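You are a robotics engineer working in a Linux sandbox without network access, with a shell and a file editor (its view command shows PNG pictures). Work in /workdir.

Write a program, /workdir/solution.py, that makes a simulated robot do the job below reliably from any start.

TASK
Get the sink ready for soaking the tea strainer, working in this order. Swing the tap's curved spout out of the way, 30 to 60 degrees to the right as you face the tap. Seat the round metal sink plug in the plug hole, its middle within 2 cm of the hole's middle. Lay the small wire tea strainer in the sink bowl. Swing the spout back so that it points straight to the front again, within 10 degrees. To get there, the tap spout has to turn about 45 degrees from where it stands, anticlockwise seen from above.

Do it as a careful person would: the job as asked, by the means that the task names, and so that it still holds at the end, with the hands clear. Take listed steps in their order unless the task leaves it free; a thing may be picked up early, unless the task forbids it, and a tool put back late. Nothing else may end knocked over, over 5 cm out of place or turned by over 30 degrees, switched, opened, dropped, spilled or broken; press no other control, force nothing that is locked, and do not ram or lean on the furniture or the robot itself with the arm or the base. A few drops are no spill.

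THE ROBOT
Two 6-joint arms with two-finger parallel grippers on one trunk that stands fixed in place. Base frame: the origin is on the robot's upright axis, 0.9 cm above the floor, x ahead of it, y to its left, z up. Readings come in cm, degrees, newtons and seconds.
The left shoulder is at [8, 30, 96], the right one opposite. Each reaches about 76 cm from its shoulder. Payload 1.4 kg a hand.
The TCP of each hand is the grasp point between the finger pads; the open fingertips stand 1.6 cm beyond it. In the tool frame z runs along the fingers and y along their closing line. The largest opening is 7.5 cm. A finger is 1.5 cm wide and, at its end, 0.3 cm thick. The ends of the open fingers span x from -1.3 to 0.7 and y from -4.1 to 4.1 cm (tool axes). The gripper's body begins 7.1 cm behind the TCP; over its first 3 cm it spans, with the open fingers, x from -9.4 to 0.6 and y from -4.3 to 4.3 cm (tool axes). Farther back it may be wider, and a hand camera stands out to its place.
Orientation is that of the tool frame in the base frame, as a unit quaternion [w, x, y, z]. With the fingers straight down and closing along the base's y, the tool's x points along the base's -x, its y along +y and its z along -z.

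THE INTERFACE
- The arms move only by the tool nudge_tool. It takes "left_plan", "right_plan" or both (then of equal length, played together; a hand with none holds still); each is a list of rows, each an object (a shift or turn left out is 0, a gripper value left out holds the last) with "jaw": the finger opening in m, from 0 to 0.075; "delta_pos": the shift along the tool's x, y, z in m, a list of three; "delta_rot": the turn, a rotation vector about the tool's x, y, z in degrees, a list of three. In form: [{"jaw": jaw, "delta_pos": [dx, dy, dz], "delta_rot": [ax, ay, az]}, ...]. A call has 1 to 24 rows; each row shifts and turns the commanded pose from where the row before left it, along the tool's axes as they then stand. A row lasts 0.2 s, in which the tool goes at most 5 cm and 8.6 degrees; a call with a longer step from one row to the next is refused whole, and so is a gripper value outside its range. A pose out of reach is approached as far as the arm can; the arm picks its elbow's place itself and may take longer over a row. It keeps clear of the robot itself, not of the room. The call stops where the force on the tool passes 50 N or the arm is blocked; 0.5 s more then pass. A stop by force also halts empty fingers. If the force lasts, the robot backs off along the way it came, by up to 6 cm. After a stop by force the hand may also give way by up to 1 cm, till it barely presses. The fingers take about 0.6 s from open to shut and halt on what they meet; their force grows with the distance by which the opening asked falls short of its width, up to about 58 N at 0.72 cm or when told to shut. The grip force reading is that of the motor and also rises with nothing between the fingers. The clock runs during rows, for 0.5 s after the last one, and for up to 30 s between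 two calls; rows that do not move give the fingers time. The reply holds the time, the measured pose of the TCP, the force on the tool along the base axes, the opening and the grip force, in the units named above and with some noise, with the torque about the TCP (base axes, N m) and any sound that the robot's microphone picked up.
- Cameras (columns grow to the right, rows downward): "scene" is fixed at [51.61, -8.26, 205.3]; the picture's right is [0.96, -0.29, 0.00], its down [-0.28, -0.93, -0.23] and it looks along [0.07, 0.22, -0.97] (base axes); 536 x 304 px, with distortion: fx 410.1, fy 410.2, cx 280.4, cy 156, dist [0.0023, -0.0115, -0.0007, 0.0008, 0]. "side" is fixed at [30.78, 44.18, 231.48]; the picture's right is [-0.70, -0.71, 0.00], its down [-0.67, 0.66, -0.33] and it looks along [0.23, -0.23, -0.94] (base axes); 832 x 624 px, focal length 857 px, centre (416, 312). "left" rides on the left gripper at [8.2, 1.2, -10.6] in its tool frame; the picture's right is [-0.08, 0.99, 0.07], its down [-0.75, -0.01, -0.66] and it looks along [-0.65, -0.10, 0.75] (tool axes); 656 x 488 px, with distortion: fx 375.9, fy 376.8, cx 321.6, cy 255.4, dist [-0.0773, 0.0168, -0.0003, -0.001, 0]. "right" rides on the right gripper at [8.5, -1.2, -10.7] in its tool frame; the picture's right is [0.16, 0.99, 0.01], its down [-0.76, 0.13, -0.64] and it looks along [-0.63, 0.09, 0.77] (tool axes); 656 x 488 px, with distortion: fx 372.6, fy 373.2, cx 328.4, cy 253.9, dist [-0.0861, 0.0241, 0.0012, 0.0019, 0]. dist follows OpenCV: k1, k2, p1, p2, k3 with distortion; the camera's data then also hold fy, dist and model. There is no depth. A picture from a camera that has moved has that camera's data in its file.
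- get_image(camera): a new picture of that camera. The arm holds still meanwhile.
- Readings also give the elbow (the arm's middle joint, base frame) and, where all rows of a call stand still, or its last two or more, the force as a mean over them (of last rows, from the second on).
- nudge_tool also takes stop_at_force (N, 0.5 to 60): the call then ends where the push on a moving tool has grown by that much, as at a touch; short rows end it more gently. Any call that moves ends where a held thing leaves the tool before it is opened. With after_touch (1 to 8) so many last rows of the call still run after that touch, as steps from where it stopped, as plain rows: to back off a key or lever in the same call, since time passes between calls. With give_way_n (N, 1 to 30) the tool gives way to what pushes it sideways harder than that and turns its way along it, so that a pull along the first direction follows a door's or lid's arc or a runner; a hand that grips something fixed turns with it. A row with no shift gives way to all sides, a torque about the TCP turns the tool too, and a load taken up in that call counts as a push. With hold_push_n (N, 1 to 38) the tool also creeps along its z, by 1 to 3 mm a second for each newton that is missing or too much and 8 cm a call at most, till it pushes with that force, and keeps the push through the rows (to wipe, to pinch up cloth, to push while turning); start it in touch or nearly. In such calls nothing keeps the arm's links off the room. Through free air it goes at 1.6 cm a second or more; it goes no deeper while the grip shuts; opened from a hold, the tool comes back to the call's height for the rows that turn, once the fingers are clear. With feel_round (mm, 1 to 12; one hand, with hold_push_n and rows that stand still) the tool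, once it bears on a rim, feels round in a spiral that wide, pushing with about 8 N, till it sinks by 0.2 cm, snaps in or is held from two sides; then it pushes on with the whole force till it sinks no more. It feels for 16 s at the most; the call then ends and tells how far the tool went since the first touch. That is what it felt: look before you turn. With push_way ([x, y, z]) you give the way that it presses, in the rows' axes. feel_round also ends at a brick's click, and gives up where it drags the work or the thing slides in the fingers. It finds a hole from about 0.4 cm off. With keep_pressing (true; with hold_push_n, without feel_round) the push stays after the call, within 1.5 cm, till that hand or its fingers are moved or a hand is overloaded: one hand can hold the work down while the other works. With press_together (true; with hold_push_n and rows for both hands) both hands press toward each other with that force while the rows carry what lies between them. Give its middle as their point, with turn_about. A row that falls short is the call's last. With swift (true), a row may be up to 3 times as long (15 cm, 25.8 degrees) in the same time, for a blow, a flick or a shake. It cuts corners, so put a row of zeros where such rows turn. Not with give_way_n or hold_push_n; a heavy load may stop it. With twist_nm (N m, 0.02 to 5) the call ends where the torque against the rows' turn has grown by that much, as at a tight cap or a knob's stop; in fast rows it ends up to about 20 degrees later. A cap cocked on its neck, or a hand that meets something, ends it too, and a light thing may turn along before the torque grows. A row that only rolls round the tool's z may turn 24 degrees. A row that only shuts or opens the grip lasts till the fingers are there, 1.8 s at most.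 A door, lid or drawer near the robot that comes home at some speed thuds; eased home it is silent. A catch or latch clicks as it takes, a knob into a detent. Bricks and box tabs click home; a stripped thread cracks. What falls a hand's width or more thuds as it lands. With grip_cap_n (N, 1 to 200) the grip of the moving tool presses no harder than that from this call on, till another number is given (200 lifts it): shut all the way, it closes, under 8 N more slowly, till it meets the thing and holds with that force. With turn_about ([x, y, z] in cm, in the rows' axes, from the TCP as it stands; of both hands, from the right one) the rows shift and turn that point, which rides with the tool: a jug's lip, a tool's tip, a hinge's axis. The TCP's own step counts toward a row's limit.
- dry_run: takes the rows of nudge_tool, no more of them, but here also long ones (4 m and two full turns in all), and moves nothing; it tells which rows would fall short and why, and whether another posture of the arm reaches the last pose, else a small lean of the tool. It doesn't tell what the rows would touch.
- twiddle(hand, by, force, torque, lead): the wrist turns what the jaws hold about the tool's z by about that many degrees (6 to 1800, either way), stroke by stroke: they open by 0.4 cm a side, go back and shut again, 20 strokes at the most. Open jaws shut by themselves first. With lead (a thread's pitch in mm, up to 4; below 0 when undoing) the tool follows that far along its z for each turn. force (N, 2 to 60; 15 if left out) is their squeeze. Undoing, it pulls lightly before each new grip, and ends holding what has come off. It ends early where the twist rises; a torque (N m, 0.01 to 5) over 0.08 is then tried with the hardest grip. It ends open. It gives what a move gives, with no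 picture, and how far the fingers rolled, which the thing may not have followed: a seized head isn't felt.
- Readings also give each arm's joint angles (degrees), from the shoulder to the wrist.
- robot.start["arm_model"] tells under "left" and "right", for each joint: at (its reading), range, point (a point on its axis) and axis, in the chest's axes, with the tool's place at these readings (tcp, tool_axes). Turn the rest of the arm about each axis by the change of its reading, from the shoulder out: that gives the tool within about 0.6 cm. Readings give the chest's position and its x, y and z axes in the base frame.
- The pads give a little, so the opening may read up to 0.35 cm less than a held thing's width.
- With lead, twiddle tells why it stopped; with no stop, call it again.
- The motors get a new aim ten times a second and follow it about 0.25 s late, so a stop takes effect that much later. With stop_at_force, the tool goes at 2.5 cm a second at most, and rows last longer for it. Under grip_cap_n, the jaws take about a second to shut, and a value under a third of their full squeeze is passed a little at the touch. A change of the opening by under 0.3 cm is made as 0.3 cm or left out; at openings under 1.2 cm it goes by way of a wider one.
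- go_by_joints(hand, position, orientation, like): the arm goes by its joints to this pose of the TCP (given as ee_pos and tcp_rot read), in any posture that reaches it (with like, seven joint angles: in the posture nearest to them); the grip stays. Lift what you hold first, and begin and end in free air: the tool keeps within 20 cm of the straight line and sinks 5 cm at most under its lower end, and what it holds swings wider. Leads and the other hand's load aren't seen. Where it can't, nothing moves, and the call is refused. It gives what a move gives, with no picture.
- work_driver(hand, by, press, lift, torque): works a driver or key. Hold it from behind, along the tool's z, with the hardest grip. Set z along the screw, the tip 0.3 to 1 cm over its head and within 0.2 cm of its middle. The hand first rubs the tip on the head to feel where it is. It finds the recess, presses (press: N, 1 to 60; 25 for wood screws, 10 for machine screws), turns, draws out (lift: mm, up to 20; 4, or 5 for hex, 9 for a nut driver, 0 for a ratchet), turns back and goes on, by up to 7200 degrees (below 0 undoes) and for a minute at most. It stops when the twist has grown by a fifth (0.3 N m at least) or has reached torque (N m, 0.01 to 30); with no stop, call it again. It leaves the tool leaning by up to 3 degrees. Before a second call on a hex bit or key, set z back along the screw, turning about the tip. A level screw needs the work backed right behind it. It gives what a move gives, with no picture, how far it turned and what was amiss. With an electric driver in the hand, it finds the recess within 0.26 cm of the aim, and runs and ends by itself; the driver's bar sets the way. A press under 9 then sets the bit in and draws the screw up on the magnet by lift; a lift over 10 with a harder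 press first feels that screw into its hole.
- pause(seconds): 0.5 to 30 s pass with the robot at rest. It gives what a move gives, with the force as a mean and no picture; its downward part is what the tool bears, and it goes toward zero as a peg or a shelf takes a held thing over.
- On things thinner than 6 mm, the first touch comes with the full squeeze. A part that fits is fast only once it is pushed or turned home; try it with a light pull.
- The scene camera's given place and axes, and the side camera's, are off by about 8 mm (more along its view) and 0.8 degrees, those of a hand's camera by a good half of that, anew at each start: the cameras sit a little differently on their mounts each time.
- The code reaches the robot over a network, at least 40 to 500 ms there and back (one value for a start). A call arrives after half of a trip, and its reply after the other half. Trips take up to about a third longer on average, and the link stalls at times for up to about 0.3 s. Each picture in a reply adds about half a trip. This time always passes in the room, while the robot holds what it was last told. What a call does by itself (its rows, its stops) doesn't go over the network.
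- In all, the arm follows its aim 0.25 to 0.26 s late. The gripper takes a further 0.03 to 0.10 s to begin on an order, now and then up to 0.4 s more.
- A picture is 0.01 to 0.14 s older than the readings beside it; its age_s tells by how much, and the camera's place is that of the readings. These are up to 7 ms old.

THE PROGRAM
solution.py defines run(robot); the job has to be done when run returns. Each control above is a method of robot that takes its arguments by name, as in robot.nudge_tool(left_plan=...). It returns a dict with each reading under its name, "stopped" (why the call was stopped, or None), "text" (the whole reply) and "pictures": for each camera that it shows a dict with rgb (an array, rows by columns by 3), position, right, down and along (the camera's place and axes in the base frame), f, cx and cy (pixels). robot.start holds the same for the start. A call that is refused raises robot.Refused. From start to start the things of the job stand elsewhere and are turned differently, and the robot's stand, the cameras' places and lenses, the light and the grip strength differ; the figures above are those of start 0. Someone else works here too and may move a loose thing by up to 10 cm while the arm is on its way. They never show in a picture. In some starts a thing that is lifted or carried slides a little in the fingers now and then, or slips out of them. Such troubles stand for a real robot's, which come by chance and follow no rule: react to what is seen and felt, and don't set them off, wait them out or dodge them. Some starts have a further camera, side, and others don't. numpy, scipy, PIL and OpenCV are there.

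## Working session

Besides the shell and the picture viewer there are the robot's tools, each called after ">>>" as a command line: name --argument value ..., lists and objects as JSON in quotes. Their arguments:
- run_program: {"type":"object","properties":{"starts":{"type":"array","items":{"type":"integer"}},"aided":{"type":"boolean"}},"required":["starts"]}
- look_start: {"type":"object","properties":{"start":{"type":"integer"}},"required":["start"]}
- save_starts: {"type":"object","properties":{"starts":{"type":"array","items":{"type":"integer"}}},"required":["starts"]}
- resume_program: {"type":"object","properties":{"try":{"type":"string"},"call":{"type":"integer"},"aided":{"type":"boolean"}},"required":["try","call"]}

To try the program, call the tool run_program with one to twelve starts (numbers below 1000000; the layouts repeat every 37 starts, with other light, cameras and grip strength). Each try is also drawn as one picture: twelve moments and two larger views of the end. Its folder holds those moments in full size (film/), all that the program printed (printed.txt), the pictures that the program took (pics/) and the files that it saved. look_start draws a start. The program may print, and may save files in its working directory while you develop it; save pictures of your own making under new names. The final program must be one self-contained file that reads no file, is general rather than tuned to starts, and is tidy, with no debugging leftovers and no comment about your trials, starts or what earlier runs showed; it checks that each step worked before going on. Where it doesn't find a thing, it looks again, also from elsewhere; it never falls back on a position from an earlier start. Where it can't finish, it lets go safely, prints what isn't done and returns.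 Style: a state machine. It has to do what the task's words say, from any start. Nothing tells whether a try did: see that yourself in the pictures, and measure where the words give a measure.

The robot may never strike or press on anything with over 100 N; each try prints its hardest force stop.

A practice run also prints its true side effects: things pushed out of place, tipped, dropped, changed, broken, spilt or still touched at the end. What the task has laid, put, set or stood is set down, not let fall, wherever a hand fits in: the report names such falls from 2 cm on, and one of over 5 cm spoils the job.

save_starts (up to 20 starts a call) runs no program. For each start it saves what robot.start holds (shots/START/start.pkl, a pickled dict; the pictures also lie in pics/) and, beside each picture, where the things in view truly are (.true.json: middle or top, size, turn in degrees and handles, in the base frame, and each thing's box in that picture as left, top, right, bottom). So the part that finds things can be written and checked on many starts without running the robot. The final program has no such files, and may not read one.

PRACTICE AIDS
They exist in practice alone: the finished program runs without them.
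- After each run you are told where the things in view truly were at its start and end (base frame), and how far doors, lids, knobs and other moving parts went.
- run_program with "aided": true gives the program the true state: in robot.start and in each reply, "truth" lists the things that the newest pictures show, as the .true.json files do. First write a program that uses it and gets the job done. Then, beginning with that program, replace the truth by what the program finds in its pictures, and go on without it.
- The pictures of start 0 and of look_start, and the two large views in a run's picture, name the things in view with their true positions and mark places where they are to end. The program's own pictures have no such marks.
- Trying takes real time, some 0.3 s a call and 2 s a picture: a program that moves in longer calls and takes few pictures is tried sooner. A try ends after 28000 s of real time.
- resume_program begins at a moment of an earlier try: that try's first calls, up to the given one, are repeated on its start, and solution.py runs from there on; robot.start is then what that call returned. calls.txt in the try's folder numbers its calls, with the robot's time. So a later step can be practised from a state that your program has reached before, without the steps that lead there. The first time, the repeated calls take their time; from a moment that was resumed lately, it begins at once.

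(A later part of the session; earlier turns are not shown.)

```bash
cd /workdir && ls -la . src && cat build.sh && wc -l src/*.py
```

```text
.:
total 192
drwxr-xr-x  8 agent agent  4096 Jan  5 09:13 .
drwxr-xr-x 22 root  root   4096 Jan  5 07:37 ..
-rwxr-xr-x  1 agent agent   199 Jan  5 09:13 build.sh
-rw-r--r--  1 agent agent  3094 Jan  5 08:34 bundle.py
-rw-r--r--  1 agent agent   500 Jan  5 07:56 data.py
-rw-r--r--  1 agent agent  1442 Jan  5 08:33 dev.py
-rw-r--r--  1 agent agent   820 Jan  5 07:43 mont.py
drwxr-xr-x  2 agent agent  4096 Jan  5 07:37 pics
-rw-r--r--  1 agent agent  1394 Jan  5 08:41 prep.py
drwxr-xr-x 19 agent agent  4096 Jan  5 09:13 runs
drwxr-xr-x 42 agent agent  4096 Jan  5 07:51 shots
-rw-r--r--  1 agent agent   435 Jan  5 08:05 showlog.py
-rw-r--r--  1 agent agent 68193 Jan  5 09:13 solution.py
drwxr-xr-x  2 agent agent  4096 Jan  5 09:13 src
drwxr-xr-x  3 agent agent  4096 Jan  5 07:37 start0
-rw-r--r--  1 agent agent  2479 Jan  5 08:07 t1.py
-rw-r--r--  1 agent agent   624 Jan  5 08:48 t10.py
-rw-r--r--  1 agent agent  1398 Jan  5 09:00 t11.py
-rw-r--r--  1 agent agent  1289 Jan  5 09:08 t12.py
-rw-r--r--  1 agent agent   641 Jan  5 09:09 t13.py
-rw-r--r--  1 agent agent  1105 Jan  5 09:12 t14.py
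-rw-r--r--  1 agent agent   797 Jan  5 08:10 t2.py
-rw-r--r--  1 agent agent  1034 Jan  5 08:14 t3.py
-rw-r--r--  1 agent agent   411 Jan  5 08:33 t4.py
-rw-r--r--  1 agent agent   575 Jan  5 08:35 t5.py
-rw-r--r--  1 agent agent   880 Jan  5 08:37 t6.py
-rw-r--r--  1 agent agent  1776 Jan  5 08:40 t7.py
-rw-r--r--  1 agent agent   734 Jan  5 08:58 t8.py
-rw-r--r--  1 agent agent   835 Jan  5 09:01 t9.py
drwxr-xr-x  2 agent agent  4096 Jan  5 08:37 tmp
-rw-r--r--  1 agent agent     0 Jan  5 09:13 trace.txt
-rw-r--r--  1 agent agent  3158 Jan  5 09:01 tune.py

src:
total 104
drwxr-xr-x 2 agent agent  4096 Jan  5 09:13 .
drwxr-xr-x 8 agent agent  4096 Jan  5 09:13 ..
-rw-r--r-- 1 agent agent  6292 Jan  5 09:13 a_geom.py
-rw-r--r-- 1 agent agent 10232 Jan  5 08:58 b_view.py
-rw-r--r-- 1 agent agent  4614 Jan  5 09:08 c_room.py
-rw-r--r-- 1 agent agent 12853 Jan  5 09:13 d_arm.py
-rw-r--r-- 1 agent agent  6360 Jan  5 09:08 e_find.py
-rw-r--r-- 1 agent agent  6835 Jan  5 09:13 f_things.py
-rw-r--r-- 1 agent agent  5515 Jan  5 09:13 g_plan.py
-rw-r--r-- 1 agent agent 11698 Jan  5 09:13 h_job.py
-rw-r--r-- 1 agent agent  1030 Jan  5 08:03 x1.py
-rw-r--r-- 1 agent agent  1760 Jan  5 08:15 x2.py
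-rw-r--r-- 1 agent agent  1703 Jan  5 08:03 x_common.py
-rw-r--r-- 1 agent agent  3794 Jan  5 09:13 x_dev.py
#!/bin/sh
# build.sh [extra dev files]: no argument = the clean program
cd /workdir; cat src/[a-w]_*.py > solution.py
for f in "$@"; do cat src/$f.py >> solution.py; done
python -c "import solution"
  157 src/a_geom.py
  189 src/b_view.py
   93 src/c_room.py
  253 src/d_arm.py
  116 src/e_find.py
  123 src/f_things.py
  104 src/g_plan.py
  270 src/h_job.py
   23 src/x1.py
   32 src/x2.py
   30 src/x_common.py
   69 src/x_dev.py
 1459 total
```

```bash
cd /workdir && cat src/a_geom.py src/b_view.py src/c_room.py
```

```text
from collections import Counter
from dataclasses import dataclass
from enum import Enum, auto
from itertools import chain

import cv2
import numpy as np
from scipy import ndimage
from scipy.sparse import csgraph
from scipy.spatial import KDTree
from scipy.spatial.transform import Rotation


# ---------------------------------------------------------------- geometry (cm, radians)

def unit(v):
    v = np.asarray(v, float)
    return v / np.maximum(np.linalg.norm(v, axis=-1, keepdims=True), 1e-12)


def turn(axis, angle):
    """Rotation matrices about one axis, for one angle or many."""
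    return Rotation.from_rotvec(np.multiply.outer(angle, unit(axis))).as_matrix()


def pose(rot=np.eye(3), pos=(0, 0, 0)):
    rot, pos = np.asarray(rot, float), np.asarray(pos, float)
    out = np.zeros(np.broadcast_shapes(rot.shape[:-2], pos.shape[:-1]) + (4, 4))
    out[..., :3, :3], out[..., :3, 3], out[..., 3, 3] = rot, pos, 1
    return out


def inverse(frame):
    return np.linalg.inv(frame)


def carry(frame, points):
    return np.asarray(points, float) @ frame[:3, :3].T + frame[:3, 3]


def shifted(frame, by):
    return pose(frame[..., :3, :3], frame[..., :3, 3] + np.asarray(by, float))


def rotvec(rot):
    return Rotation.from_matrix(rot).as_rotvec()


def small_pose(six):
    return pose(Rotation.from_rotvec(six[..., 3:]).as_matrix(), six[..., :3])


def between(first, last, shares):
    """Poses on the straight way from one pose to another."""
    shares = np.asarray(shares, float)[:, None]
    swing = rotvec(first[:3, :3].T @ last[:3, :3])
    rots = first[:3, :3] @ Rotation.from_rotvec(shares * swing).as_matrix()
    return pose(rots, first[:3, 3] + shares * (last[:3, 3] - first[:3, 3]))


def gap(first, last):
    """Distance (cm) and angle (degrees) between two poses."""
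    return (np.linalg.norm(last[:3, 3] - first[:3, 3]),
            np.degrees(np.linalg.norm(rotvec(first[:3, :3].T @ last[:3, :3]))))


def grid(*axes):
    return np.stack([a.ravel() for a in np.meshgrid(*axes, indexing="ij")], 1).astype(float)


X, Y, Z = np.eye(3)


def level_pose(x, y, z, yaw):
    return pose(turn(Z, yaw), np.stack(np.broadcast_arrays(x, y, z), -1))


def attitude(yaw, pitch, lean=0.0):
    """Tool rotations: the fingers pitched out from straight down toward yaw, their closing line leaned off level."""
    return turn(Z, yaw) @ turn(Y, -pitch) @ np.diag([-1.0, 1, -1]) @ turn(X, lean)


def bearing(direction):
    return np.arctan2(direction[..., 1], direction[..., 0])


def backed(tools, back, up):
    """Tool poses drawn back along the fingers and raised."""
    return shifted(tools, up * Z - back * tools[..., :3, 2])


class Kinematics:
    """One arm: a yaw, three pitches, a wrist yaw and a roll, read from the robot's own arm model."""

    USED = [0, 1, 3, 4, 5, 6]

    def __init__(self, model, chest):
        self.at = np.radians(model["at"])[self.USED]
        self.limits = np.radians(model["range"])[self.USED]
        self.axes = unit(np.array(model["axis"])[self.USED])
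        self.points = np.array(model["point"])[self.USED] + chest
        tool_rot = Rotation.from_matrix(np.array(model["tool_axes"]).T).as_matrix()
        self.tool = pose(tool_rot, np.array(model["tcp"]) + chest)
        foot, shoulder, elbow, wrist, yaw_point, roll_point = self.points
        centre = roll_point + self.axes[5] * ((yaw_point - roll_point) @ self.axes[5])
        self.foot = foot
        self.centre_in_tool = carry(inverse(self.tool), centre)
        ahead = np.cross(self.axes[1], Z)
        self.heading = np.arctan2(ahead[1], ahead[0])
        self.shoulder = np.array([(shoulder - foot) @ ahead, shoulder[2]])
        spans = np.array([elbow - shoulder, wrist - elbow, centre - wrist])
        self.lengths = np.hypot(spans @ ahead, spans[:, 2])
        self.pitches = np.arctan2(spans @ ahead, spans[:, 2]) % (2 * np.pi)
        self.limits[2, 0] = self.at[2] - (self.pitches[1] - self.pitches[0]) + 0.03

    def links(self, joints):
        """How each link has moved from the model's posture: (postures, 6, 4, 4)."""
        joints = np.atleast_2d(joints)
        frames, frame = [], np.eye(4)
        for k in range(6):
            rot = turn(self.axes[k], joints[:, k] - self.at[k])
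            frame = frame @ pose(rot, self.points[k] - rot @ self.points[k])
            frames.append(frame)
        return np.stack(frames, 1)

    def forward(self, joints):
        return self.links(joints)[:, 5] @ self.tool

    def solve(self, tools):
        """Elbow-up joints for tool poses, and the room left to the joints' limits (below 0: out of reach)."""
        tools = tools.reshape(-1, 4, 4)
        rot = tools[:, :3, :3]
        centre = rot @ self.centre_in_tool + tools[:, :3, 3]
        ahead = unit((centre - self.foot) * [1, 1, 0])
        hand = np.arctan2((rot[:, :, 2] * ahead).sum(1), rot[:, 2, 2])
        upper, fore, last = self.lengths
        out = ((centre - self.foot) * ahead).sum(1) - self.shoulder[0] - last * np.sin(hand)
        up = centre[:, 2] - self.shoulder[1] - last * np.cos(hand)
        span = np.hypot(out, up)
        bend = np.arccos(np.clip((span ** 2 - upper ** 2 - fore ** 2) / (2 * upper * fore), -1, 1))
        first = np.arctan2(out, up) - np.arctan2(fore * np.sin(bend), upper + fore * np.cos(bend))
        pitches = np.stack([first, first + bend, hand], 1) - self.pitches
        change = np.zeros((len(tools), 6))
        change[:, 0] = (np.arctan2(ahead[:, 1], ahead[:, 0]) - self.heading) * self.axes[0, 2]
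        change[:, 1:4] = np.diff(pitches, axis=1, prepend=0)
        arm = turn(self.axes[0], change[:, 0]) @ turn(self.axes[1], pitches[:, 2])
        rest = arm.transpose(0, 2, 1) @ rot @ self.tool[:3, :3].T
        for k, probe in ((4, self.axes[5]), (5, self.axes[4])):
            moved = rest @ probe
            change[:, k] = np.arctan2(moved @ np.cross(self.axes[k], probe), moved @ probe)
            rest = turn(self.axes[k], -change[:, k]) @ rest
        middle = self.limits.mean(1)
        joints = (self.at + change - middle + np.pi) % (2 * np.pi) - np.pi + middle
        return joints, np.where(span < upper + fore, self.room(joints), -1.0)

    def room(self, joints):
        return np.minimum(joints - self.limits[:, 0], self.limits[:, 1] - joints).min(-1)


# ---------------------------------------------------------------- pictures

class View:
    """A picture with its lens; frame takes the camera's axes (right, down, along) to the world's."""

    def __init__(self, picture):
        self.rgb = np.ascontiguousarray(picture["rgb"], np.uint8)
        self.height, self.width = self.rgb.shape[:2]
        axes = np.array([picture["right"], picture["down"], picture["along"]], float).T
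        self.frame = pose(Rotation.from_matrix(axes).as_matrix(), picture["position"])
        self.focal = np.array([picture["f"], picture.get("fy", picture["f"])], float)
        self.centre = np.array([picture["cx"], picture["cy"]], float)
        self.dist = np.array(picture.get("dist", np.zeros(5)), float)

    def project(self, points, frame=None):
        """Pixels of world points; those far out of view land off the picture."""
        frame = self.frame if frame is None else frame
        local = (np.asarray(points, float) - frame[:3, 3]) @ frame[:3, :3]
        depth = np.maximum(local[..., 2], 1e-3)
        x, y = local[..., 0] / depth, local[..., 1] / depth
        k1, k2, p1, p2, k3 = self.dist
        r2 = np.minimum(x * x + y * y, 3.0)
        gain = 1 + r2 * (k1 + r2 * (k2 + r2 * k3))
        near = r2 < 3.0
        u = x * gain + near * (2 * p1 * x * y + p2 * (r2 + 2 * x * x))
        v = y * gain + near * (p1 * (r2 + 2 * y * y) + 2 * p2 * x * y)
        return np.clip(np.stack([u, v], -1) * self.focal + self.centre, -2e4, 2e4)

    def rays(self, pixels, frame=None):
        frame = self.frame if frame is None else frame
        pixels = np.asarray(pixels, float)
        flat = ((pixels - self.centre) / self.focal).reshape(-1, 1, 2)
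        flat = cv2.undistortPoints(flat, np.eye(3), self.dist).reshape(pixels.shape)
        return unit(np.concatenate([flat, np.ones_like(flat[..., :1])], -1)) @ frame[:3, :3].T

    def on_level(self, pixels, height, frame=None):
        """Where the pixels' rays meet a level plane."""
        eye = (self.frame if frame is None else frame)[:3, 3]
        rays = self.rays(pixels, frame)
        return eye + rays * ((height - eye[2]) / np.minimum(rays[..., 2:], -1e-3))

    def inside(self, pixels, border=2):
        return ((pixels[..., 0] >= border) & (pixels[..., 0] <= self.width - 1 - border)
                & (pixels[..., 1] >= border) & (pixels[..., 1] <= self.height - 1 - border))


def sample(image, pixels):
    """Bilinear values of an image at any array of pixels; zero outside."""
    flat = np.asarray(pixels, np.float32).reshape(-1, 2)
    padded = np.zeros((-(-max(len(flat), 1) // 1024) * 1024, 2), np.float32)
    padded[:len(flat)] = flat
    values = cv2.remap(image, padded.reshape(-1, 1024, 2), None, cv2.INTER_LINEAR)
    return values.reshape((-1,) + image.shape[2:])[:len(flat)].reshape(np.shape(pixels)[:-1] + image.shape[2:])


def blur(image, sigma):
    return cv2.GaussianBlur(image, (0, 0), sigma) if sigma else image


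def strokes(*lines):
    """An outline: rows of a point and the direction of its line."""
    return np.concatenate([np.c_[line, unit(np.gradient(line, axis=0))] for line in lines])


def circle(radius, height, count=72, centre=(0, 0, 0), span=(0, 2 * np.pi)):
    angles = span[0] + (span[1] - span[0]) * (np.arange(count) + 0.5) / count
    return np.c_[radius * np.cos(angles), radius * np.sin(angles), np.full(count, height)] + centre


def tube_sides(line, radius, eye):
    """The two silhouettes of a tube round a line, as seen from eye."""
    sideways = unit(np.cross(np.gradient(line, axis=0), line - eye))
    return line + radius * sideways, line - radius * sideways


def moved(frame, outline):
    return np.c_[carry(frame, outline[:, :3]), outline[:, 3:] @ frame[:3, :3].T]


class Edges:
    """The directions of a picture's edges, free of brightness and colour, for matching outlines."""

    def __init__(self, view, hidden=None):
        self.view = view
        self.open = np.ones(view.rgb.shape[:2], np.float32) if hidden is None else np.float32(~hidden)
        image = blur(np.log(view.rgb.astype(np.float32) + 25), 0.7)
        gx, gy = cv2.Scharr(image, -1, 1, 0) / 32, cv2.Scharr(image, -1, 0, 1) / 32
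        energy = (gx * gx + gy * gy).sum(2)
        doubled = np.dstack([(gx * gx - gy * gy).sum(2), 2 * (gx * gy).sum(2)])
        grain = np.percentile(blur(energy, 2)[self.open > 0], 15)
        field = doubled * (self.open / (0.5 * energy + blur(energy, 2.5) + 3 * grain + 1e-4))[..., None]
        self.fields = {0: field - blur(field, 9) * self.open[..., None]}
        scatter = blur(energy, 2) - np.linalg.norm(blur(doubled, 2), axis=2)
        self.speckle = self.open * scatter / (scatter + 0.1 * blur(energy, 2) + 4 * grain + 1e-4)

    def field(self, soft):
        if soft not in self.fields:
            self.fields[soft] = blur(self.fields[0], soft) * np.float32(np.hypot(soft, 1.2) / 1.2)
        return self.fields[soft]

    def trace(self, outline, frames):
        """Pixels and unit normals of an outline that stands at frames."""
        rots = np.swapaxes(frames[..., :3, :3], -1, -2)
        points = outline[:, :3] @ rots + frames[..., None, :3, 3]
        pixels = self.view.project(points)
        along = unit(self.view.project(points + 0.02 * outline[:, 3:] @ rots) - pixels)
        return pixels, along[..., ::-1] * (1, -1)

    def response(self, pixels, normals, soft=0):
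        found = sample(self.field(soft), pixels)
        nx, ny = normals[..., 0], normals[..., 1]
        return found[..., 0] * (nx * nx - ny * ny) + found[..., 1] * 2 * nx * ny

    def match(self, outline, frames, soft=0):
        """How much of an outline lies on edges at each of the frames: 0 by chance, 1 at best."""
        frames = frames.reshape(-1, 4, 4)
        scores = []
        for part in np.array_split(frames, 1 + len(frames) * len(outline) // 100000):
            stretches = ndimage.uniform_filter1d(self.response(*self.trace(outline, part), soft), 5, axis=1)
            scores.append(np.tanh(stretches / 0.45).mean(1))
        return np.concatenate(scores)

    def speckle_at(self, points, frames):
        """The mean speckle at a thing's points, for each of its frames."""
        placed = points @ np.swapaxes(frames[:, :3, :3], 1, 2) + frames[:, None, :3, 3]
        return sample(self.speckle, self.view.project(placed)).mean(1)

    def shown(self, outline, frame, spacing=0.0):
        """The part of an outline that is in the picture and not behind the hand, thinned to a spacing in pixels."""
        pixels = self.view.project(carry(frame, outline[:, :3]))
        keep = self.view.inside(pixels) & (sample(self.open, pixels) > 0.5)
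        outline, pixels = outline[keep], pixels[keep]
        if spacing and len(outline):
            run = np.cumsum(np.minimum(np.linalg.norm(np.diff(pixels, axis=0, prepend=0), axis=1), spacing))
            outline = outline[np.diff(run // spacing, prepend=-1) > 0]
        return outline

    def settle(self, outline, place, spread, start=None, reaches=(4, 3, 2, 2, 1.5, 1.5, 1.2, 1.2)):
        """Draws an outline onto the nearest edges. place turns parameters into its frame; spread is their prior."""
        spread = np.asarray(spread, float)
        values = np.zeros(len(spread)) if start is None else np.array(start, float)
        if len(outline) < 10:
            return values
        for reach in reaches:
            pixels, normals = self.trace(outline, place(values))
            offsets = np.arange(-2.5 * reach, 2.5 * reach + 0.01, 0.5)
            profile = self.response(pixels[:, None] + offsets[:, None] * normals[:, None], normals[:, None])
            profile = np.minimum(profile, ndimage.uniform_filter1d(profile, 5, axis=0))
            pull = np.maximum(profile, 0) ** 3 * np.exp(-0.5 * (offsets / reach) ** 2)
            miss = pull @ offsets / (pull.sum(1) + 1e-9)
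            trust = pull.sum(1) / (pull.sum(1) + 0.25) / reach ** 2
            slopes = self.slopes(outline, place, spread, values)
            normal = slopes.T * trust @ slopes + np.eye(len(spread))
            values += 1.3 * spread * np.linalg.solve(normal, slopes.T * trust @ miss - values / spread)
        return values

    def search(self, outline, place, spread, seeds=None, softs=(6, 4, 2.5, 1.5), bonus=None, width=20):
        """Finds an outline from coarse to fine, following several guesses; gives the best parameters and score."""
        spread, random = np.asarray(spread, float), np.random.default_rng(0)
        if len(outline) < 20:
            return 0 * spread, 0.0

        def score(trials, soft, part):
            frames = place(trials)
            return (self.match(part, frames, soft) - 0.002 * ((trials / spread) ** 2).sum(1)
                    + (bonus(frames, max(soft, 1.5)) if bonus else 0))

        trials = random.normal(0, spread, (200 * width, len(spread))) if seeds is None else seeds
        slopes = self.slopes(outline, place, spread, 0 * spread)
        sparse = outline[::1 + len(outline) // 150]
        for soft in softs:
            scatter = np.linalg.cholesky(inverse(slopes.T @ slopes / len(slopes) / (0.5 * soft) ** 2
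                                                 + 4 * np.eye(len(spread))))
            kept = trials[best_apart(trials / spread @ inverse(scatter).T, score(trials, soft, sparse), 1.5, width)]
            steps = random.normal(0, 1, (len(kept), 60, len(spread))) @ scatter.T * spread
            trials = np.r_[kept, (kept[:, None] + steps).reshape(-1, len(spread))]
        kept = trials[best_apart(trials / spread @ inverse(scatter).T, score(trials, 1, sparse), 2, 5)]
        fits = np.array([self.settle(outline, place, spread, start, (2.5, 2, 2, 1.5, 1.5, 1.2, 1.2)) for start in kept])
        fits = np.r_[fits, kept]
        scores = score(fits, 0, outline)
        return fits[scores.argmax()], scores.max()

    def slopes(self, outline, place, spread, values):
        """How far each point of an outline moves across its line, in pixels, for one spread of each parameter."""
        pixels, normals = self.trace(outline, place(values))
        nudged = self.trace(outline, place(values + 0.01 * np.diag(spread)))[0]
        return ((nudged - pixels) * normals).sum(2).T * 100


# ---------------------------------------------------------------- the sink unit's shape
# Sink frame: origin in the middle of the bowl's floor, x toward the tap, y to the left, z up.

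COUNTER, RIM = 17.0, 17.3
FRONT, BACK, LEFT_WALL = -31.5, 30.4, 42.5
HOLE = np.array([3.0, 0.0, 0.0])
TAP = np.array([23.5, 0.0, 0.0])
SPOUT_REACH, SPOUT_BEND, SPOUT_MOUTH, SPOUT_RADIUS = 19.0, 42.8, 37.4, 1.05
DRAIN_RINGS = ((4.56, 0.0), (3.05, 0.0), (2.03, 0.2))
PLUG_RADIUS = 3.38
PLUG_SPHERES = np.r_[np.c_[circle(2.8, 0.6, 8), np.full(8, 0.6)], [(0, 0, 1.7, 1.1)]]
STRAINER_SPHERES = np.r_[np.c_[circle(2.3, -1.0, 6), np.full(6, 1.4)], [(0, 0, -1.9, 1.9), (4.2, 0, -0.2, 0.6)],
                         [(x, 0, 0.3, 0.7) for x in (-6, -8.5, -11, -13.4)]]
STRAINER_UPRIGHT = pose(turn(Y, np.radians(-14)), (0, 0, 3.78))


def box_distance(points, centre, half, corner=0.0):
    """Signed distance to a box with rounded corners, in as many dimensions as centre has."""
    over = np.abs(points[..., :len(centre)] - centre) - half + corner
    return np.linalg.norm(np.maximum(over, 0), axis=-1) + np.minimum(over.max(-1), 0) - corner


def spout_line(angle):
    """The middle line of the spout from its foot to its mouth, swung anticlockwise by angle."""
    bend = np.linspace(0, np.pi, 25)
    rise, drop = np.linspace(27, SPOUT_BEND - 1, 12), np.linspace(SPOUT_BEND - 0.7, SPOUT_MOUTH, 8)
    out = np.r_[0 * rise, SPOUT_REACH / 2 * (1 - np.cos(bend)), 0 * drop + SPOUT_REACH]
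    up = np.r_[rise, SPOUT_BEND + SPOUT_REACH / 2 * np.sin(bend), drop]
    return TAP + np.outer(out, turn(Z, angle) @ -X) + np.outer(up, Z)


def spout_distance(points, angle):
    local = (points - TAP) @ turn(Z, angle)
    out, side, up = -local[..., 0], local[..., 1], local[..., 2]
    arc = np.hypot(out - SPOUT_REACH / 2, up - SPOUT_BEND) - SPOUT_REACH / 2
    mouth = np.hypot(out - SPOUT_REACH, np.maximum(SPOUT_MOUTH - up, 0))
    return np.hypot(np.where(up > SPOUT_BEND, arc, mouth), side) - SPOUT_RADIUS - 0.2


def room_distance(points):
    """Distance to the counter, the bowl, the walls, the shelf and the tap's body with its lever."""
    x, y, z = points[..., 0], points[..., 1], points[..., 2]
    beside = np.maximum(-box_distance(points, (0, 0), (17.8, 22.3), 5), FRONT - x)
    above = z - np.where(np.abs(y) < 27.5, RIM, COUNTER)
    top = np.hypot(np.maximum(beside, 0), np.maximum(above, 0)) + np.minimum(np.maximum(beside, above), 0)
    floor = np.maximum(z, FRONT - 4 - x)
    column = np.hypot(np.hypot(x - TAP[0], y), np.maximum(z - SPOUT_BEND, 0)) - 2.5
    lever = box_distance(points, (TAP[0], -4, 25), (2.5, 4, 9))
    shelf = box_distance(points, (20, -80, 76), (12, 60, 16))
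    return np.min([top, floor, column, lever, shelf, BACK - x, LEFT_WALL - y], 0)


def arm_spheres(kin):
    """Spheres that cover the arm in the model's posture: rows of link, x, y, z, radius."""
    _, shoulder, elbow, wrist = kin.points[:4]
    across, rows = kin.axes[1], []
    centre = carry(kin.tool, kin.centre_in_tool)
    tube = turn(across, np.arctan2(6, 24.5)) @ unit(wrist - elbow)
    motor = unit(kin.points[4] - centre)
    rows += [(1, *(shoulder + share * (elbow - shoulder)), 4.0) for share in (0.5, 0.67, 0.84, 1)]
    for side in (-1.2, 1.2):
        rows += [(2, *(wrist - back * tube + side * across), 3.0) for back in (0, 4, 8, 12, 16, 20)]
    rows += [(3, *(centre + out * motor), 3.5) for out in (4, 7)]
    rows += [(3, *((centre + wrist) / 2), 3.8), (4, *centre, 3.2)]
    hand = [(-4.4, 0, -13, 3.0), (-4.4, 0, -10, 3.0)]
    hand += [(x, y, z, 1.2) for x, y, z in grid((-8.4, -4.4, -0.4), (-3.4, 3.4), (-9, -6.8))]
    rows += [(5, *carry(kin.tool, row[:3]), row[3]) for row in hand]
    return np.array(rows)


def camera_spheres(camera):
    """The hand camera and its stalk in the tool frame: rows of x, y, z, radius."""
    cube = camera[:3, 3] - 2.0 * camera[:3, 2]
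    root = np.array([-2.0, 0.0, cube[2]])
    return np.array([(*cube, 1.8)] + [(*(root + share * (cube - root)), 0.8) for share in (0.3, 0.5, 0.7)])


def finger_spheres(opening, tips=True):
    shape = [(-4.0, 0.7, -3.0, 0.8), (-0.4, 1.3, -5.3, 1.2), (-5.5, 1.3, -5.3, 1.2)]
    if tips:
        shape += [(-0.2, 0.15, 1.2, 0.4), (-0.1, 0.3, -1.2, 0.7), (-2.5, 0.3, -1.2, 0.5)]
    return np.array([(x, side * (opening / 2 + y), z, r) for x, y, z, r in shape for side in (-1, 1)])


def placed_spheres(frame, spheres):
    return np.c_[carry(frame, spheres[:, :3]), spheres[:, 3]]


def spheres_distance(points, spheres):
    distance, nearest = KDTree(spheres[:, :3]).query(points)
    return distance - spheres[nearest, 3]
```

```bash
cd /workdir && cat src/d_arm.py src/e_find.py
```

```text
# ---------------------------------------------------------------- moving

WIDE = 7.5


class Setback(Exception):
    """A step did not work out and may be tried again."""


class World:
    """What is known of the room: the sink's frame, the spout's angle and spheres round loose things."""

    def __init__(self):
        self.sink = None
        self.spout = 0.0
        self.loose = {}

    def loose_distance(self, points, ignore=()):
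        return np.min([np.full(points.shape[:-1], np.inf)]
                      + [spheres_distance(points, spheres) for name, spheres in self.loose.items()
                         if name not in ignore and len(spheres)], 0)

    def distance(self, points, ignore=()):
        distance = np.minimum(room_distance(points), self.loose_distance(points, ignore))
        return distance if "spout" in ignore else np.minimum(distance, spout_distance(points, self.spout))


class Arm:
    """One arm with its camera. Poses are in the sink frame unless they are called measured or commanded.

    The readings differ from the truth by errors in the sink's pose (6), the joints (6) and the hand (6),
    which a Kalman filter learns from the sink's outline in each picture.
    """

    DOUBT = np.r_[1.8, 1.8, 1.5, np.radians([0.3, 0.3, 1.2, 0.4, 0.5, 0.3, 1.8, 1.5, 2.5]),
                  0.35, 0.35, 0.35, np.radians([0.35, 0.35, 0.35])]

    def __init__(self, robot, side, world):
        self.robot, self.side, self.world = robot, side, world
        self.kin = Kinematics(robot.start["arm_model"][side], np.array(robot.start["chest position"]))
        self.read(robot.start)
        self.commanded, self.home, self.looked_from = self.measured, self.joints, self.joints
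        self.jaw = WIDE
        self.lens = View(robot.start["pictures"][side])
        self.mount = inverse(self.measured) @ self.lens.frame
        self.camera, self.camera_score = fit_camera(robot.start["pictures"][side], self.mount, self.opening)
        self.body = arm_spheres(self.kin)
        self.load = np.zeros((0, 4))
        self.errors, self.doubt = np.zeros(18), np.diag(self.DOUBT ** 2)
        self.random = np.random.default_rng(0)

    def read(self, reply):
        w, x, y, z = reply[self.side + "_tcp_rot"]
        self.measured = pose(Rotation.from_quat([x, y, z, w]).as_matrix(), reply[self.side + "_ee_pos"])
        self.joints = np.radians(reply[self.side + "_joint angles"])[Kinematics.USED]
        self.opening = reply[self.side + "_width"]
        self.force = np.array(reply[self.side + "_ft_force"])
        self.reply = reply

    def to_sink(self, errors=None):
        errors = self.errors if errors is None else errors
        return inverse(self.world.sink @ small_pose(errors[..., :6]))

    def tool_at(self, joints, errors=None):
        errors = self.errors if errors is None else errors
        return self.to_sink(errors) @ self.kin.forward(joints + errors[..., 6:12]) @ small_pose(errors[..., 12:])

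    @property
    def tool(self):
        return (self.tool_at(self.joints) @ inverse(self.kin.forward(self.joints)))[0] @ self.measured

    @property
    def foot(self):
        return carry(self.to_sink(), self.kin.foot)

    def solve(self, tools):
        """The joint readings at which the tool truly has these poses, and their room (below 0: out of reach)."""
        joints, room = self.kin.solve(inverse(self.to_sink()) @ tools @ inverse(small_pose(self.errors[12:])))
        joints = joints - self.errors[6:12]
        return joints, np.minimum(room, self.kin.room(joints))

    def look(self):
        """Takes a picture and learns from it where the hand is; gives its edges and the sink's score."""
        view = View(self.robot.get_image(camera=self.side)["pictures"][self.side])
        self.measured = view.frame @ inverse(self.mount)
        kept = np.r_[np.ones(12), np.full(6, np.exp(-np.linalg.norm(self.joints - self.looked_from) / 1.5))]
        self.looked_from, self.errors = self.joints, kept * self.errors
        self.doubt = np.outer(kept, kept) * self.doubt + np.diag((1 - kept ** 2) * self.DOUBT ** 2)
        nudged = inverse(self.tool_at(self.joints)) @ self.tool_at(self.joints, self.errors + 1e-4 * np.eye(18))
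        effect = np.c_[nudged[:, :3, 3], rotvec(nudged[:, :3, :3])].T / 1e-4
        scatter, tool = np.linalg.cholesky(effect @ self.doubt @ effect.T), self.tool

        def place(values):
            return tool @ inverse(tool @ small_pose(values @ scatter.T))

        view.frame = tool @ self.camera
        edges = Edges(view, hand_mask(view, self.camera, self.opening))
        values, score, firmness = fit_sink(edges, place, np.ones(6))
        if score > 0.3:
            gain = self.doubt @ effect.T @ inverse(scatter).T
            share = firmness @ inverse(firmness + np.eye(6))
            self.errors = self.errors + gain @ share @ values
            self.doubt = self.doubt - gain @ share @ gain.T
            view.frame = self.tool @ self.camera
        return edges, score

    def spheres(self, joints, tips=True):
        """Spheres round the arm in each posture; without tips, the parts that are meant to touch are left out."""
        hand = np.r_[camera_spheres(self.camera), finger_spheres(self.jaw if tips else 4.5, tips)]
        hand = placed_spheres(self.kin.tool, np.r_[hand, self.load] if tips else hand)
        rows = np.r_[self.body, np.c_[np.full(len(hand), 5), hand]]
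        links = (self.to_sink() @ self.kin.links(joints + self.errors[6:12]))[:, :, :3]
        points = np.empty((len(links), len(rows), 3))
        for link in range(1, 6):
            on = rows[:, 0] == link
            points[:, on] = (links[:, link] @ np.c_[rows[on, 1:4], np.ones(on.sum())].T).transpose(0, 2, 1)
        return points, rows[:, 4]

    def clearance(self, joints, ignore=(), tips=True):
        points, radii = self.spheres(joints, tips)
        return (self.world.distance(points, (self.side, *ignore)) - radii).min(1)

    def strain(self, tools, ignore=()):
        """What poses cost for lying near the room or the joints' limits; infinite where they can't be had."""
        joints, room = self.solve(tools)
        cost, fine = np.full(len(room), np.inf), room > 0.04
        if fine.any():
            clearance = self.clearance(joints[fine], ignore, tips=False)
            cost[fine] = np.where(clearance > 0.2, np.maximum(2.7 - clearance, 0) ** 2, np.inf)
        return cost + 100 * np.maximum(0.2 - room, 0) ** 2 + 12 * np.maximum(0.75 - joints[:, 2], 0) ** 2

    def route(self, goal, margin=2.5, ignore=()):
        """Postures that lead from here to the goal through free air."""
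        ends = np.array([self.joints, goal])
        end_tools = self.kin.forward(ends)
        end_room = self.clearance(ends, ignore)

        def free(joints):
            away = np.linalg.norm(self.kin.forward(joints)[:, None, :3, 3] - end_tools[:, :3, 3], axis=2)
            return self.clearance(joints, ignore) >= np.minimum(margin, (end_room - 0.3 + 0.15 * away).min(1))

        near = np.repeat(end_tools, 500, 0)
        swings = Rotation.from_rotvec(self.random.normal(0, 0.35, (len(near), 3))).as_matrix()
        shifts = self.random.uniform((-14, -10, 0), (8, 10, 26), (len(near), 3))
        vias, room = self.kin.solve(pose(swings @ near[:, :3, :3], near[:, :3, 3] + shifts))
        vias = self.random.permutation(vias[room > 0.08])
        nodes = np.r_[ends, vias[free(vias)][:120]]
        cost = np.linalg.norm((nodes[:, None] - nodes) * [5, 4, 3, 2, 2, 1], axis=2) + 0.3
        for _ in range(2500):
            total, before = csgraph.dijkstra(cost, indices=1, return_predecessors=True)
            if not np.isfinite(total[0]):
                break
            way, node = [], 0
            while node != 1:
                step = before[node]
                count = int(np.abs(nodes[step] - nodes[node]).max() / 0.025) + 2
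                leg = np.linspace(nodes[node], nodes[step], count)
                if not free(leg).all():
                    cost[node, step] = cost[step, node] = np.inf
                    break
                way.append(leg[1:])
                node = step
            else:
                return np.concatenate(way)
        raise Setback(f"no free way for the {self.side} arm")

    def play(self, aims, rest=1, **options):
        """Runs the tool through commanded poses, with the fingers at jaw."""
        rows, last = [], self.commanded
        for aim in list(aims) + [aims[-1]] * rest:
            far, angle = gap(last, aim)
            count = max(1, int(np.ceil(max(far / 4.5, angle / 8))))
            for step in between(last, aim, np.arange(1, count + 1) / count):
                delta = inverse(last) @ step
                rows.append(({"delta_pos": (delta[:3, 3] / 100).tolist(), "jaw": self.jaw / 100,
                              "delta_rot": np.degrees(rotvec(delta[:3, :3])).tolist()}, step))
                last = step
        for first in range(0, len(rows), 24):
            plan, steps = zip(*rows[first:first + 24])
            reply = self.robot.nudge_tool(**{self.side + "_plan": list(plan)}, **options)
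            self.read(reply)
            self.commanded = steps[-1]
            if reply["stopped"] or "commanded pose is now" in reply["text"]:
                self.commanded = self.measured
                raise Setback(f"the {self.side} arm was stopped: {reply['stopped']}")

    def set_jaw(self, opening, **options):
        self.jaw = opening
        self.play([self.commanded], rest=3, **options)

    def glide(self, *goals, pace=1.5):
        """Moves straight through poses, aiming off by as much as the soft joints now trail their command."""
        way = [self.tool]
        for goal in goals:
            far, angle = gap(way[-1], goal)
            count = max(1, int(np.ceil(max(far / pace, angle / (3 * pace)))))
            way += list(between(way[-1], goal, np.arange(1, count + 1) / count))
        joints, room = self.solve(np.array(way[1:]))
        if room[-1] < 0:
            raise Setback(f"the {self.side} arm does not reach")
        lag = np.clip(self.kin.solve(self.commanded)[0] - self.joints, -0.045, 0.045)
        self.play(self.kin.forward(np.clip(joints[room >= 0] + lag, *self.kin.limits.T)))

    def settle(self, goal, within=0.25, pace=1.0):
        for _ in range(4):
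            self.glide(goal, pace=pace)
            if gap(self.tool, goal)[0] < within:
                break

    def travel(self, goal, pace=3.5, margin=2.5, ignore=()):
        joints, room = self.solve(goal)
        if room[0] < 0:
            raise Setback(f"the {self.side} arm does not reach")
        way = self.kin.forward(self.route(joints[0], margin, ignore))
        aims, last = [], self.commanded
        for step, following in zip(way[:-1], way[1:]):
            far, angle = gap(last, following)
            if far > pace or angle > 2.2 * pace:
                aims.append(step)
                last = step
        self.play(aims + [way[-1]])

    def viewpoint(self, points, distance, steep=1.0, avoid=()):
        """A tool pose from which the hand camera shows the points from about that far, away from earlier eyes."""
        middle = points.mean(0)
        ahead = carry(self.world.sink, middle) - self.kin.foot
        yaw = self.kin.at[0] + (bearing(ahead) - self.kin.heading) * self.kin.axes[0, 2]
        centre = np.array([yaw, 0.3, 1.2, 0.8, np.pi / 2, 0])
        joints = centre + self.random.uniform(-1, 1, (40000, 6)) * (0.7, 0.9, 0.8, 0.65, 0.8, 1.6)
        tools = self.tool_at(joints)
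        cameras = tools @ self.camera
        sight = middle - cameras[:, :3, 3]
        far = np.linalg.norm(sight, axis=1)
        local = (points - cameras[:, None, :3, 3]) @ cameras[:, :3, :3]
        covered = np.pad(hand_mask(self.lens, self.camera, self.jaw)[1:-1, 1:-1], 1, constant_values=True)
        freedom = np.float32(np.minimum(ndimage.distance_transform_edt(~covered) / 30, 1))
        shown = sample(freedom, self.lens.project(local, np.eye(4)))
        scores = (-2 * np.abs(np.log(far / distance)) - steep * sight[:, 2] / far
                  - 0.15 * np.abs(joints - self.joints).sum(1) - 0.15 * np.abs(joints - centre)[:, 4:].sum(1))
        for eye in avoid:
            scores -= 0.3 * np.maximum(10 - np.linalg.norm(cameras[:, :3, 3] - eye, axis=1), 0)
        best = np.argsort(-scores - 6 * shown.mean(1))[:2500]
        best = best[self.clearance(joints[best]) > 3.5]
        if not len(best):
            raise Setback(f"no viewpoint for the {self.side} hand")
        scores = [scores[k] + 6 * (shown[k] * in_sight(points, cameras[k, :3, 3])).mean() for k in best]
        return tools[best[np.argmax(scores)]]

    def inspect(self, points, distance, steep=1.0, avoid=()):
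        self.travel(self.viewpoint(points, distance, steep, avoid))
        return self.look()


# ---------------------------------------------------------------- finding the fingers and the sink

def best_apart(trials, scores, apart, count):
    """Indices of the best trials that differ from one another by at least apart in some parameter."""
    order, chosen = np.argsort(-scores)[:20000], []
    while len(order) and len(chosen) < count:
        chosen.append(order[0])
        order = order[(np.abs(trials[order] - trials[order[0]]) >= apart).any(1)]
    return chosen


def finger_outline(opening):
    edges = (((0.5, 0.29, 1.5), (0.6, 0.71, -1.2), 18), ((0.6, 0.71, -1.2), (0.6, 1.87, -4.0), 18),
             ((-1.06, 0.0, 1.2), (-4.55, 0.16, -3.0), 24), ((0.5, 0.03, 1.62), (0.5, 0.22, 1.62), 4))
    return strokes(*[(np.linspace(*edge) + (0, opening / 2, 0)) * (1, side, 1) for side in (-1, 1) for edge in edges])


def hand_mask(view, camera, opening):
    """Where the gripper covers its own camera's picture."""
    finger = np.array([(0.6, 0, 1.7), (0.6, 0.3, 1.7), (-1.1, 0, 1.3), (-6.5, 0.1, -4.5), (0.6, 2.3, -4.8),
                       (0.6, 2.3, -7.0), (-6.5, 2.3, -7.0), (-6.5, 0, -7.0)]) + (0, opening / 2, 0)
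    mask = np.zeros((view.height, view.width), np.uint8)
    for part in (finger, finger * (1, -1, 1), grid((0.6, -9), (-4.6, 4.6), (-5.9, -11))):
        cv2.fillConvexPoly(mask, cv2.convexHull(np.int32(view.project(part, camera))), 1)
    return cv2.dilate(mask, np.ones((9, 9), np.uint8)) > 0


def fit_camera(picture, camera, opening):
    """The hand camera's place in the tool frame, corrected by where the open fingers show; and the fit's score."""
    view = View(picture)
    view.frame = camera
    edges, outline = Edges(view), finger_outline(opening)
    shifts = grid(np.arange(-1.2, 1.21, 0.08), np.arange(-1.2, 1.21, 0.16), np.arange(-2, 2.1, 0.25)) @ camera[:3, :3].T
    scores = edges.match(outline[::2], pose(pos=shifts), 1.5)
    fits = [small_pose(edges.settle(outline, small_pose, [0.5] * 3 + [0.004] * 3, np.r_[shifts[k], 0, 0, 0]))
            for k in best_apart(shifts, scores, 0.3, 6)]
    scores = edges.match(outline, np.array(fits))
    return inverse(fits[scores.argmax()]) @ camera, scores.max()


def rounded_box(centre, half, corner, height, step=0.25):
    points = []
    for k, signs in enumerate(((1, 1), (-1, 1), (-1, -1), (1, -1), (1, 1))):
        middle = np.r_[np.add(centre, np.subtract(half, corner) * signs), 0]
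        points.append(circle(corner, height, 16, middle, (k * np.pi / 2, (k + 1) * np.pi / 2)))
    points = np.concatenate(points)[:65]
    run = np.r_[0, np.cumsum(np.linalg.norm(np.diff(points, axis=0), axis=1))]
    return np.stack([np.interp(np.arange(0, run[-1], step), run, column) for column in points.T], 1)


def in_sight(points, eye):
    """Which points the counter doesn't hide from eye."""
    if eye[2] <= RIM:
        return (points[..., 2] < COUNTER) & (box_distance(eye, (0, 0), (18.45, 22.97), 4.85) < 0)
    share = np.maximum(RIM - points[..., 2:3], 0) / (eye[2] - np.minimum(points[..., 2:3], RIM))
    at_rim = points[..., :3] + share * (eye - points[..., :3])
    return (points[..., 2] > COUNTER - 0.6) | (box_distance(at_rim, (0, 0), (18.45, 22.97), 4.85) < -0.3)


def sink_outline(eye):
    lines = [rounded_box((3, 0), (25.5, 27), 2.4, 17.1), rounded_box((0, 0), (18.45, 22.97), 4.85, 16.92),
             rounded_box((0, 0), (17, 21.55), 4.15, 0.46), np.linspace((BACK, -60, COUNTER), (BACK, 40, COUNTER), 100),
             *[circle(radius, height, centre=HOLE) for radius, height in DRAIN_RINGS],
             *tube_sides(np.linspace(TAP + 27 * Z, TAP + 40 * Z, 30), SPOUT_RADIUS, eye),
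             *tube_sides(np.linspace(TAP + 18.5 * Z, TAP + 25 * Z, 20), 1.8, eye)]
    outline = strokes(*lines)
    return outline[in_sight(outline, eye)]


def speckle_contrast(edges, frames, soft):
    """How much more speckled the counter round the sink shows than the steel rim, for each of the sink's frames."""
    stone = rounded_box((3, 0), (26.7, 28.7), 2, COUNTER, 3)
    steel = (3, 0, 0) + (stone - (3, 0, 0)) * (0.89, 0.88, 1)
    pairs = np.stack([stone, steel])
    maps = np.dstack([blur(edges.speckle, soft) / (blur(edges.open, soft) + 1e-3), edges.open])
    scores = []
    for part in np.array_split(frames, 1 + len(frames) // 1000):
        points = pairs @ part[:, None, :3, :3].transpose(0, 1, 3, 2) + part[:, None, None, :3, 3]
        found = sample(maps, edges.view.project(points))
        scores.append(((found[:, 0, :, 0] - found[:, 1, :, 0]) * (found[..., 1].min(1) > 0.99)).mean(1))
    return np.concatenate(scores)


def find_sink(view):
    """The sink's frame from a fixed camera, searched all over the robot's reach; and the fit's score."""
    edges = Edges(view)
    usual_floor = 91.0 - COUNTER
    trials = grid(np.arange(10, 85, 2), np.arange(-95, 96, 2), [usual_floor], np.radians(np.arange(-72, 73, 4)))
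    facing = trials[:, 0] * np.cos(trials[:, 3]) + trials[:, 1] * np.sin(trials[:, 3])
    trials = trials[(facing > 45) & (facing < 95)]
    frames = level_pose(*trials.T)
    rims = strokes(rounded_box((3, 0), (25.5, 27), 2, RIM, 5), rounded_box((0, 0), (18.45, 22.97), 4.85, COUNTER, 4))
    scores = speckle_contrast(edges, frames, 1.5) + edges.match(rims, frames, 2.5)
    fits = []
    for rough in frames[best_apart(trials, scores, (5, 5, 1, 0.12), 10)]:
        def place(six):
            return shifted(rough, COUNTER * Z) @ small_pose(six) @ pose(pos=-COUNTER * Z)

        values, score, _ = fit_sink(edges, place, np.array([2, 2, 1.5, 0.01, 0.01, 0.04]), 3)
        fits.append((place(values * (1, 1, 1, 0, 0, 1)), score))
    return max(fits, key=lambda fit: fit[1])


def fit_sink(edges, place, spread, width=20):
    """The parameters of place that put the sink's outline on its edges, their score and their firmness."""
    rough = place(0 * spread)
    outline = edges.shown(sink_outline(carry(inverse(rough), edges.view.frame[:3, 3])), rough, 4)
    if len(outline) < 20:
        return 0 * spread, 0.0, None
    values, score = edges.search(outline, place, spread, width=width,
                                 bonus=lambda frames, soft: speckle_contrast(edges, frames, soft))
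    slopes = edges.slopes(outline, place, spread, values)
    trust = np.clip(edges.response(*edges.trace(outline, place(values))), 0, 1) / 20
    return values, score, slopes.T * trust @ slopes
```

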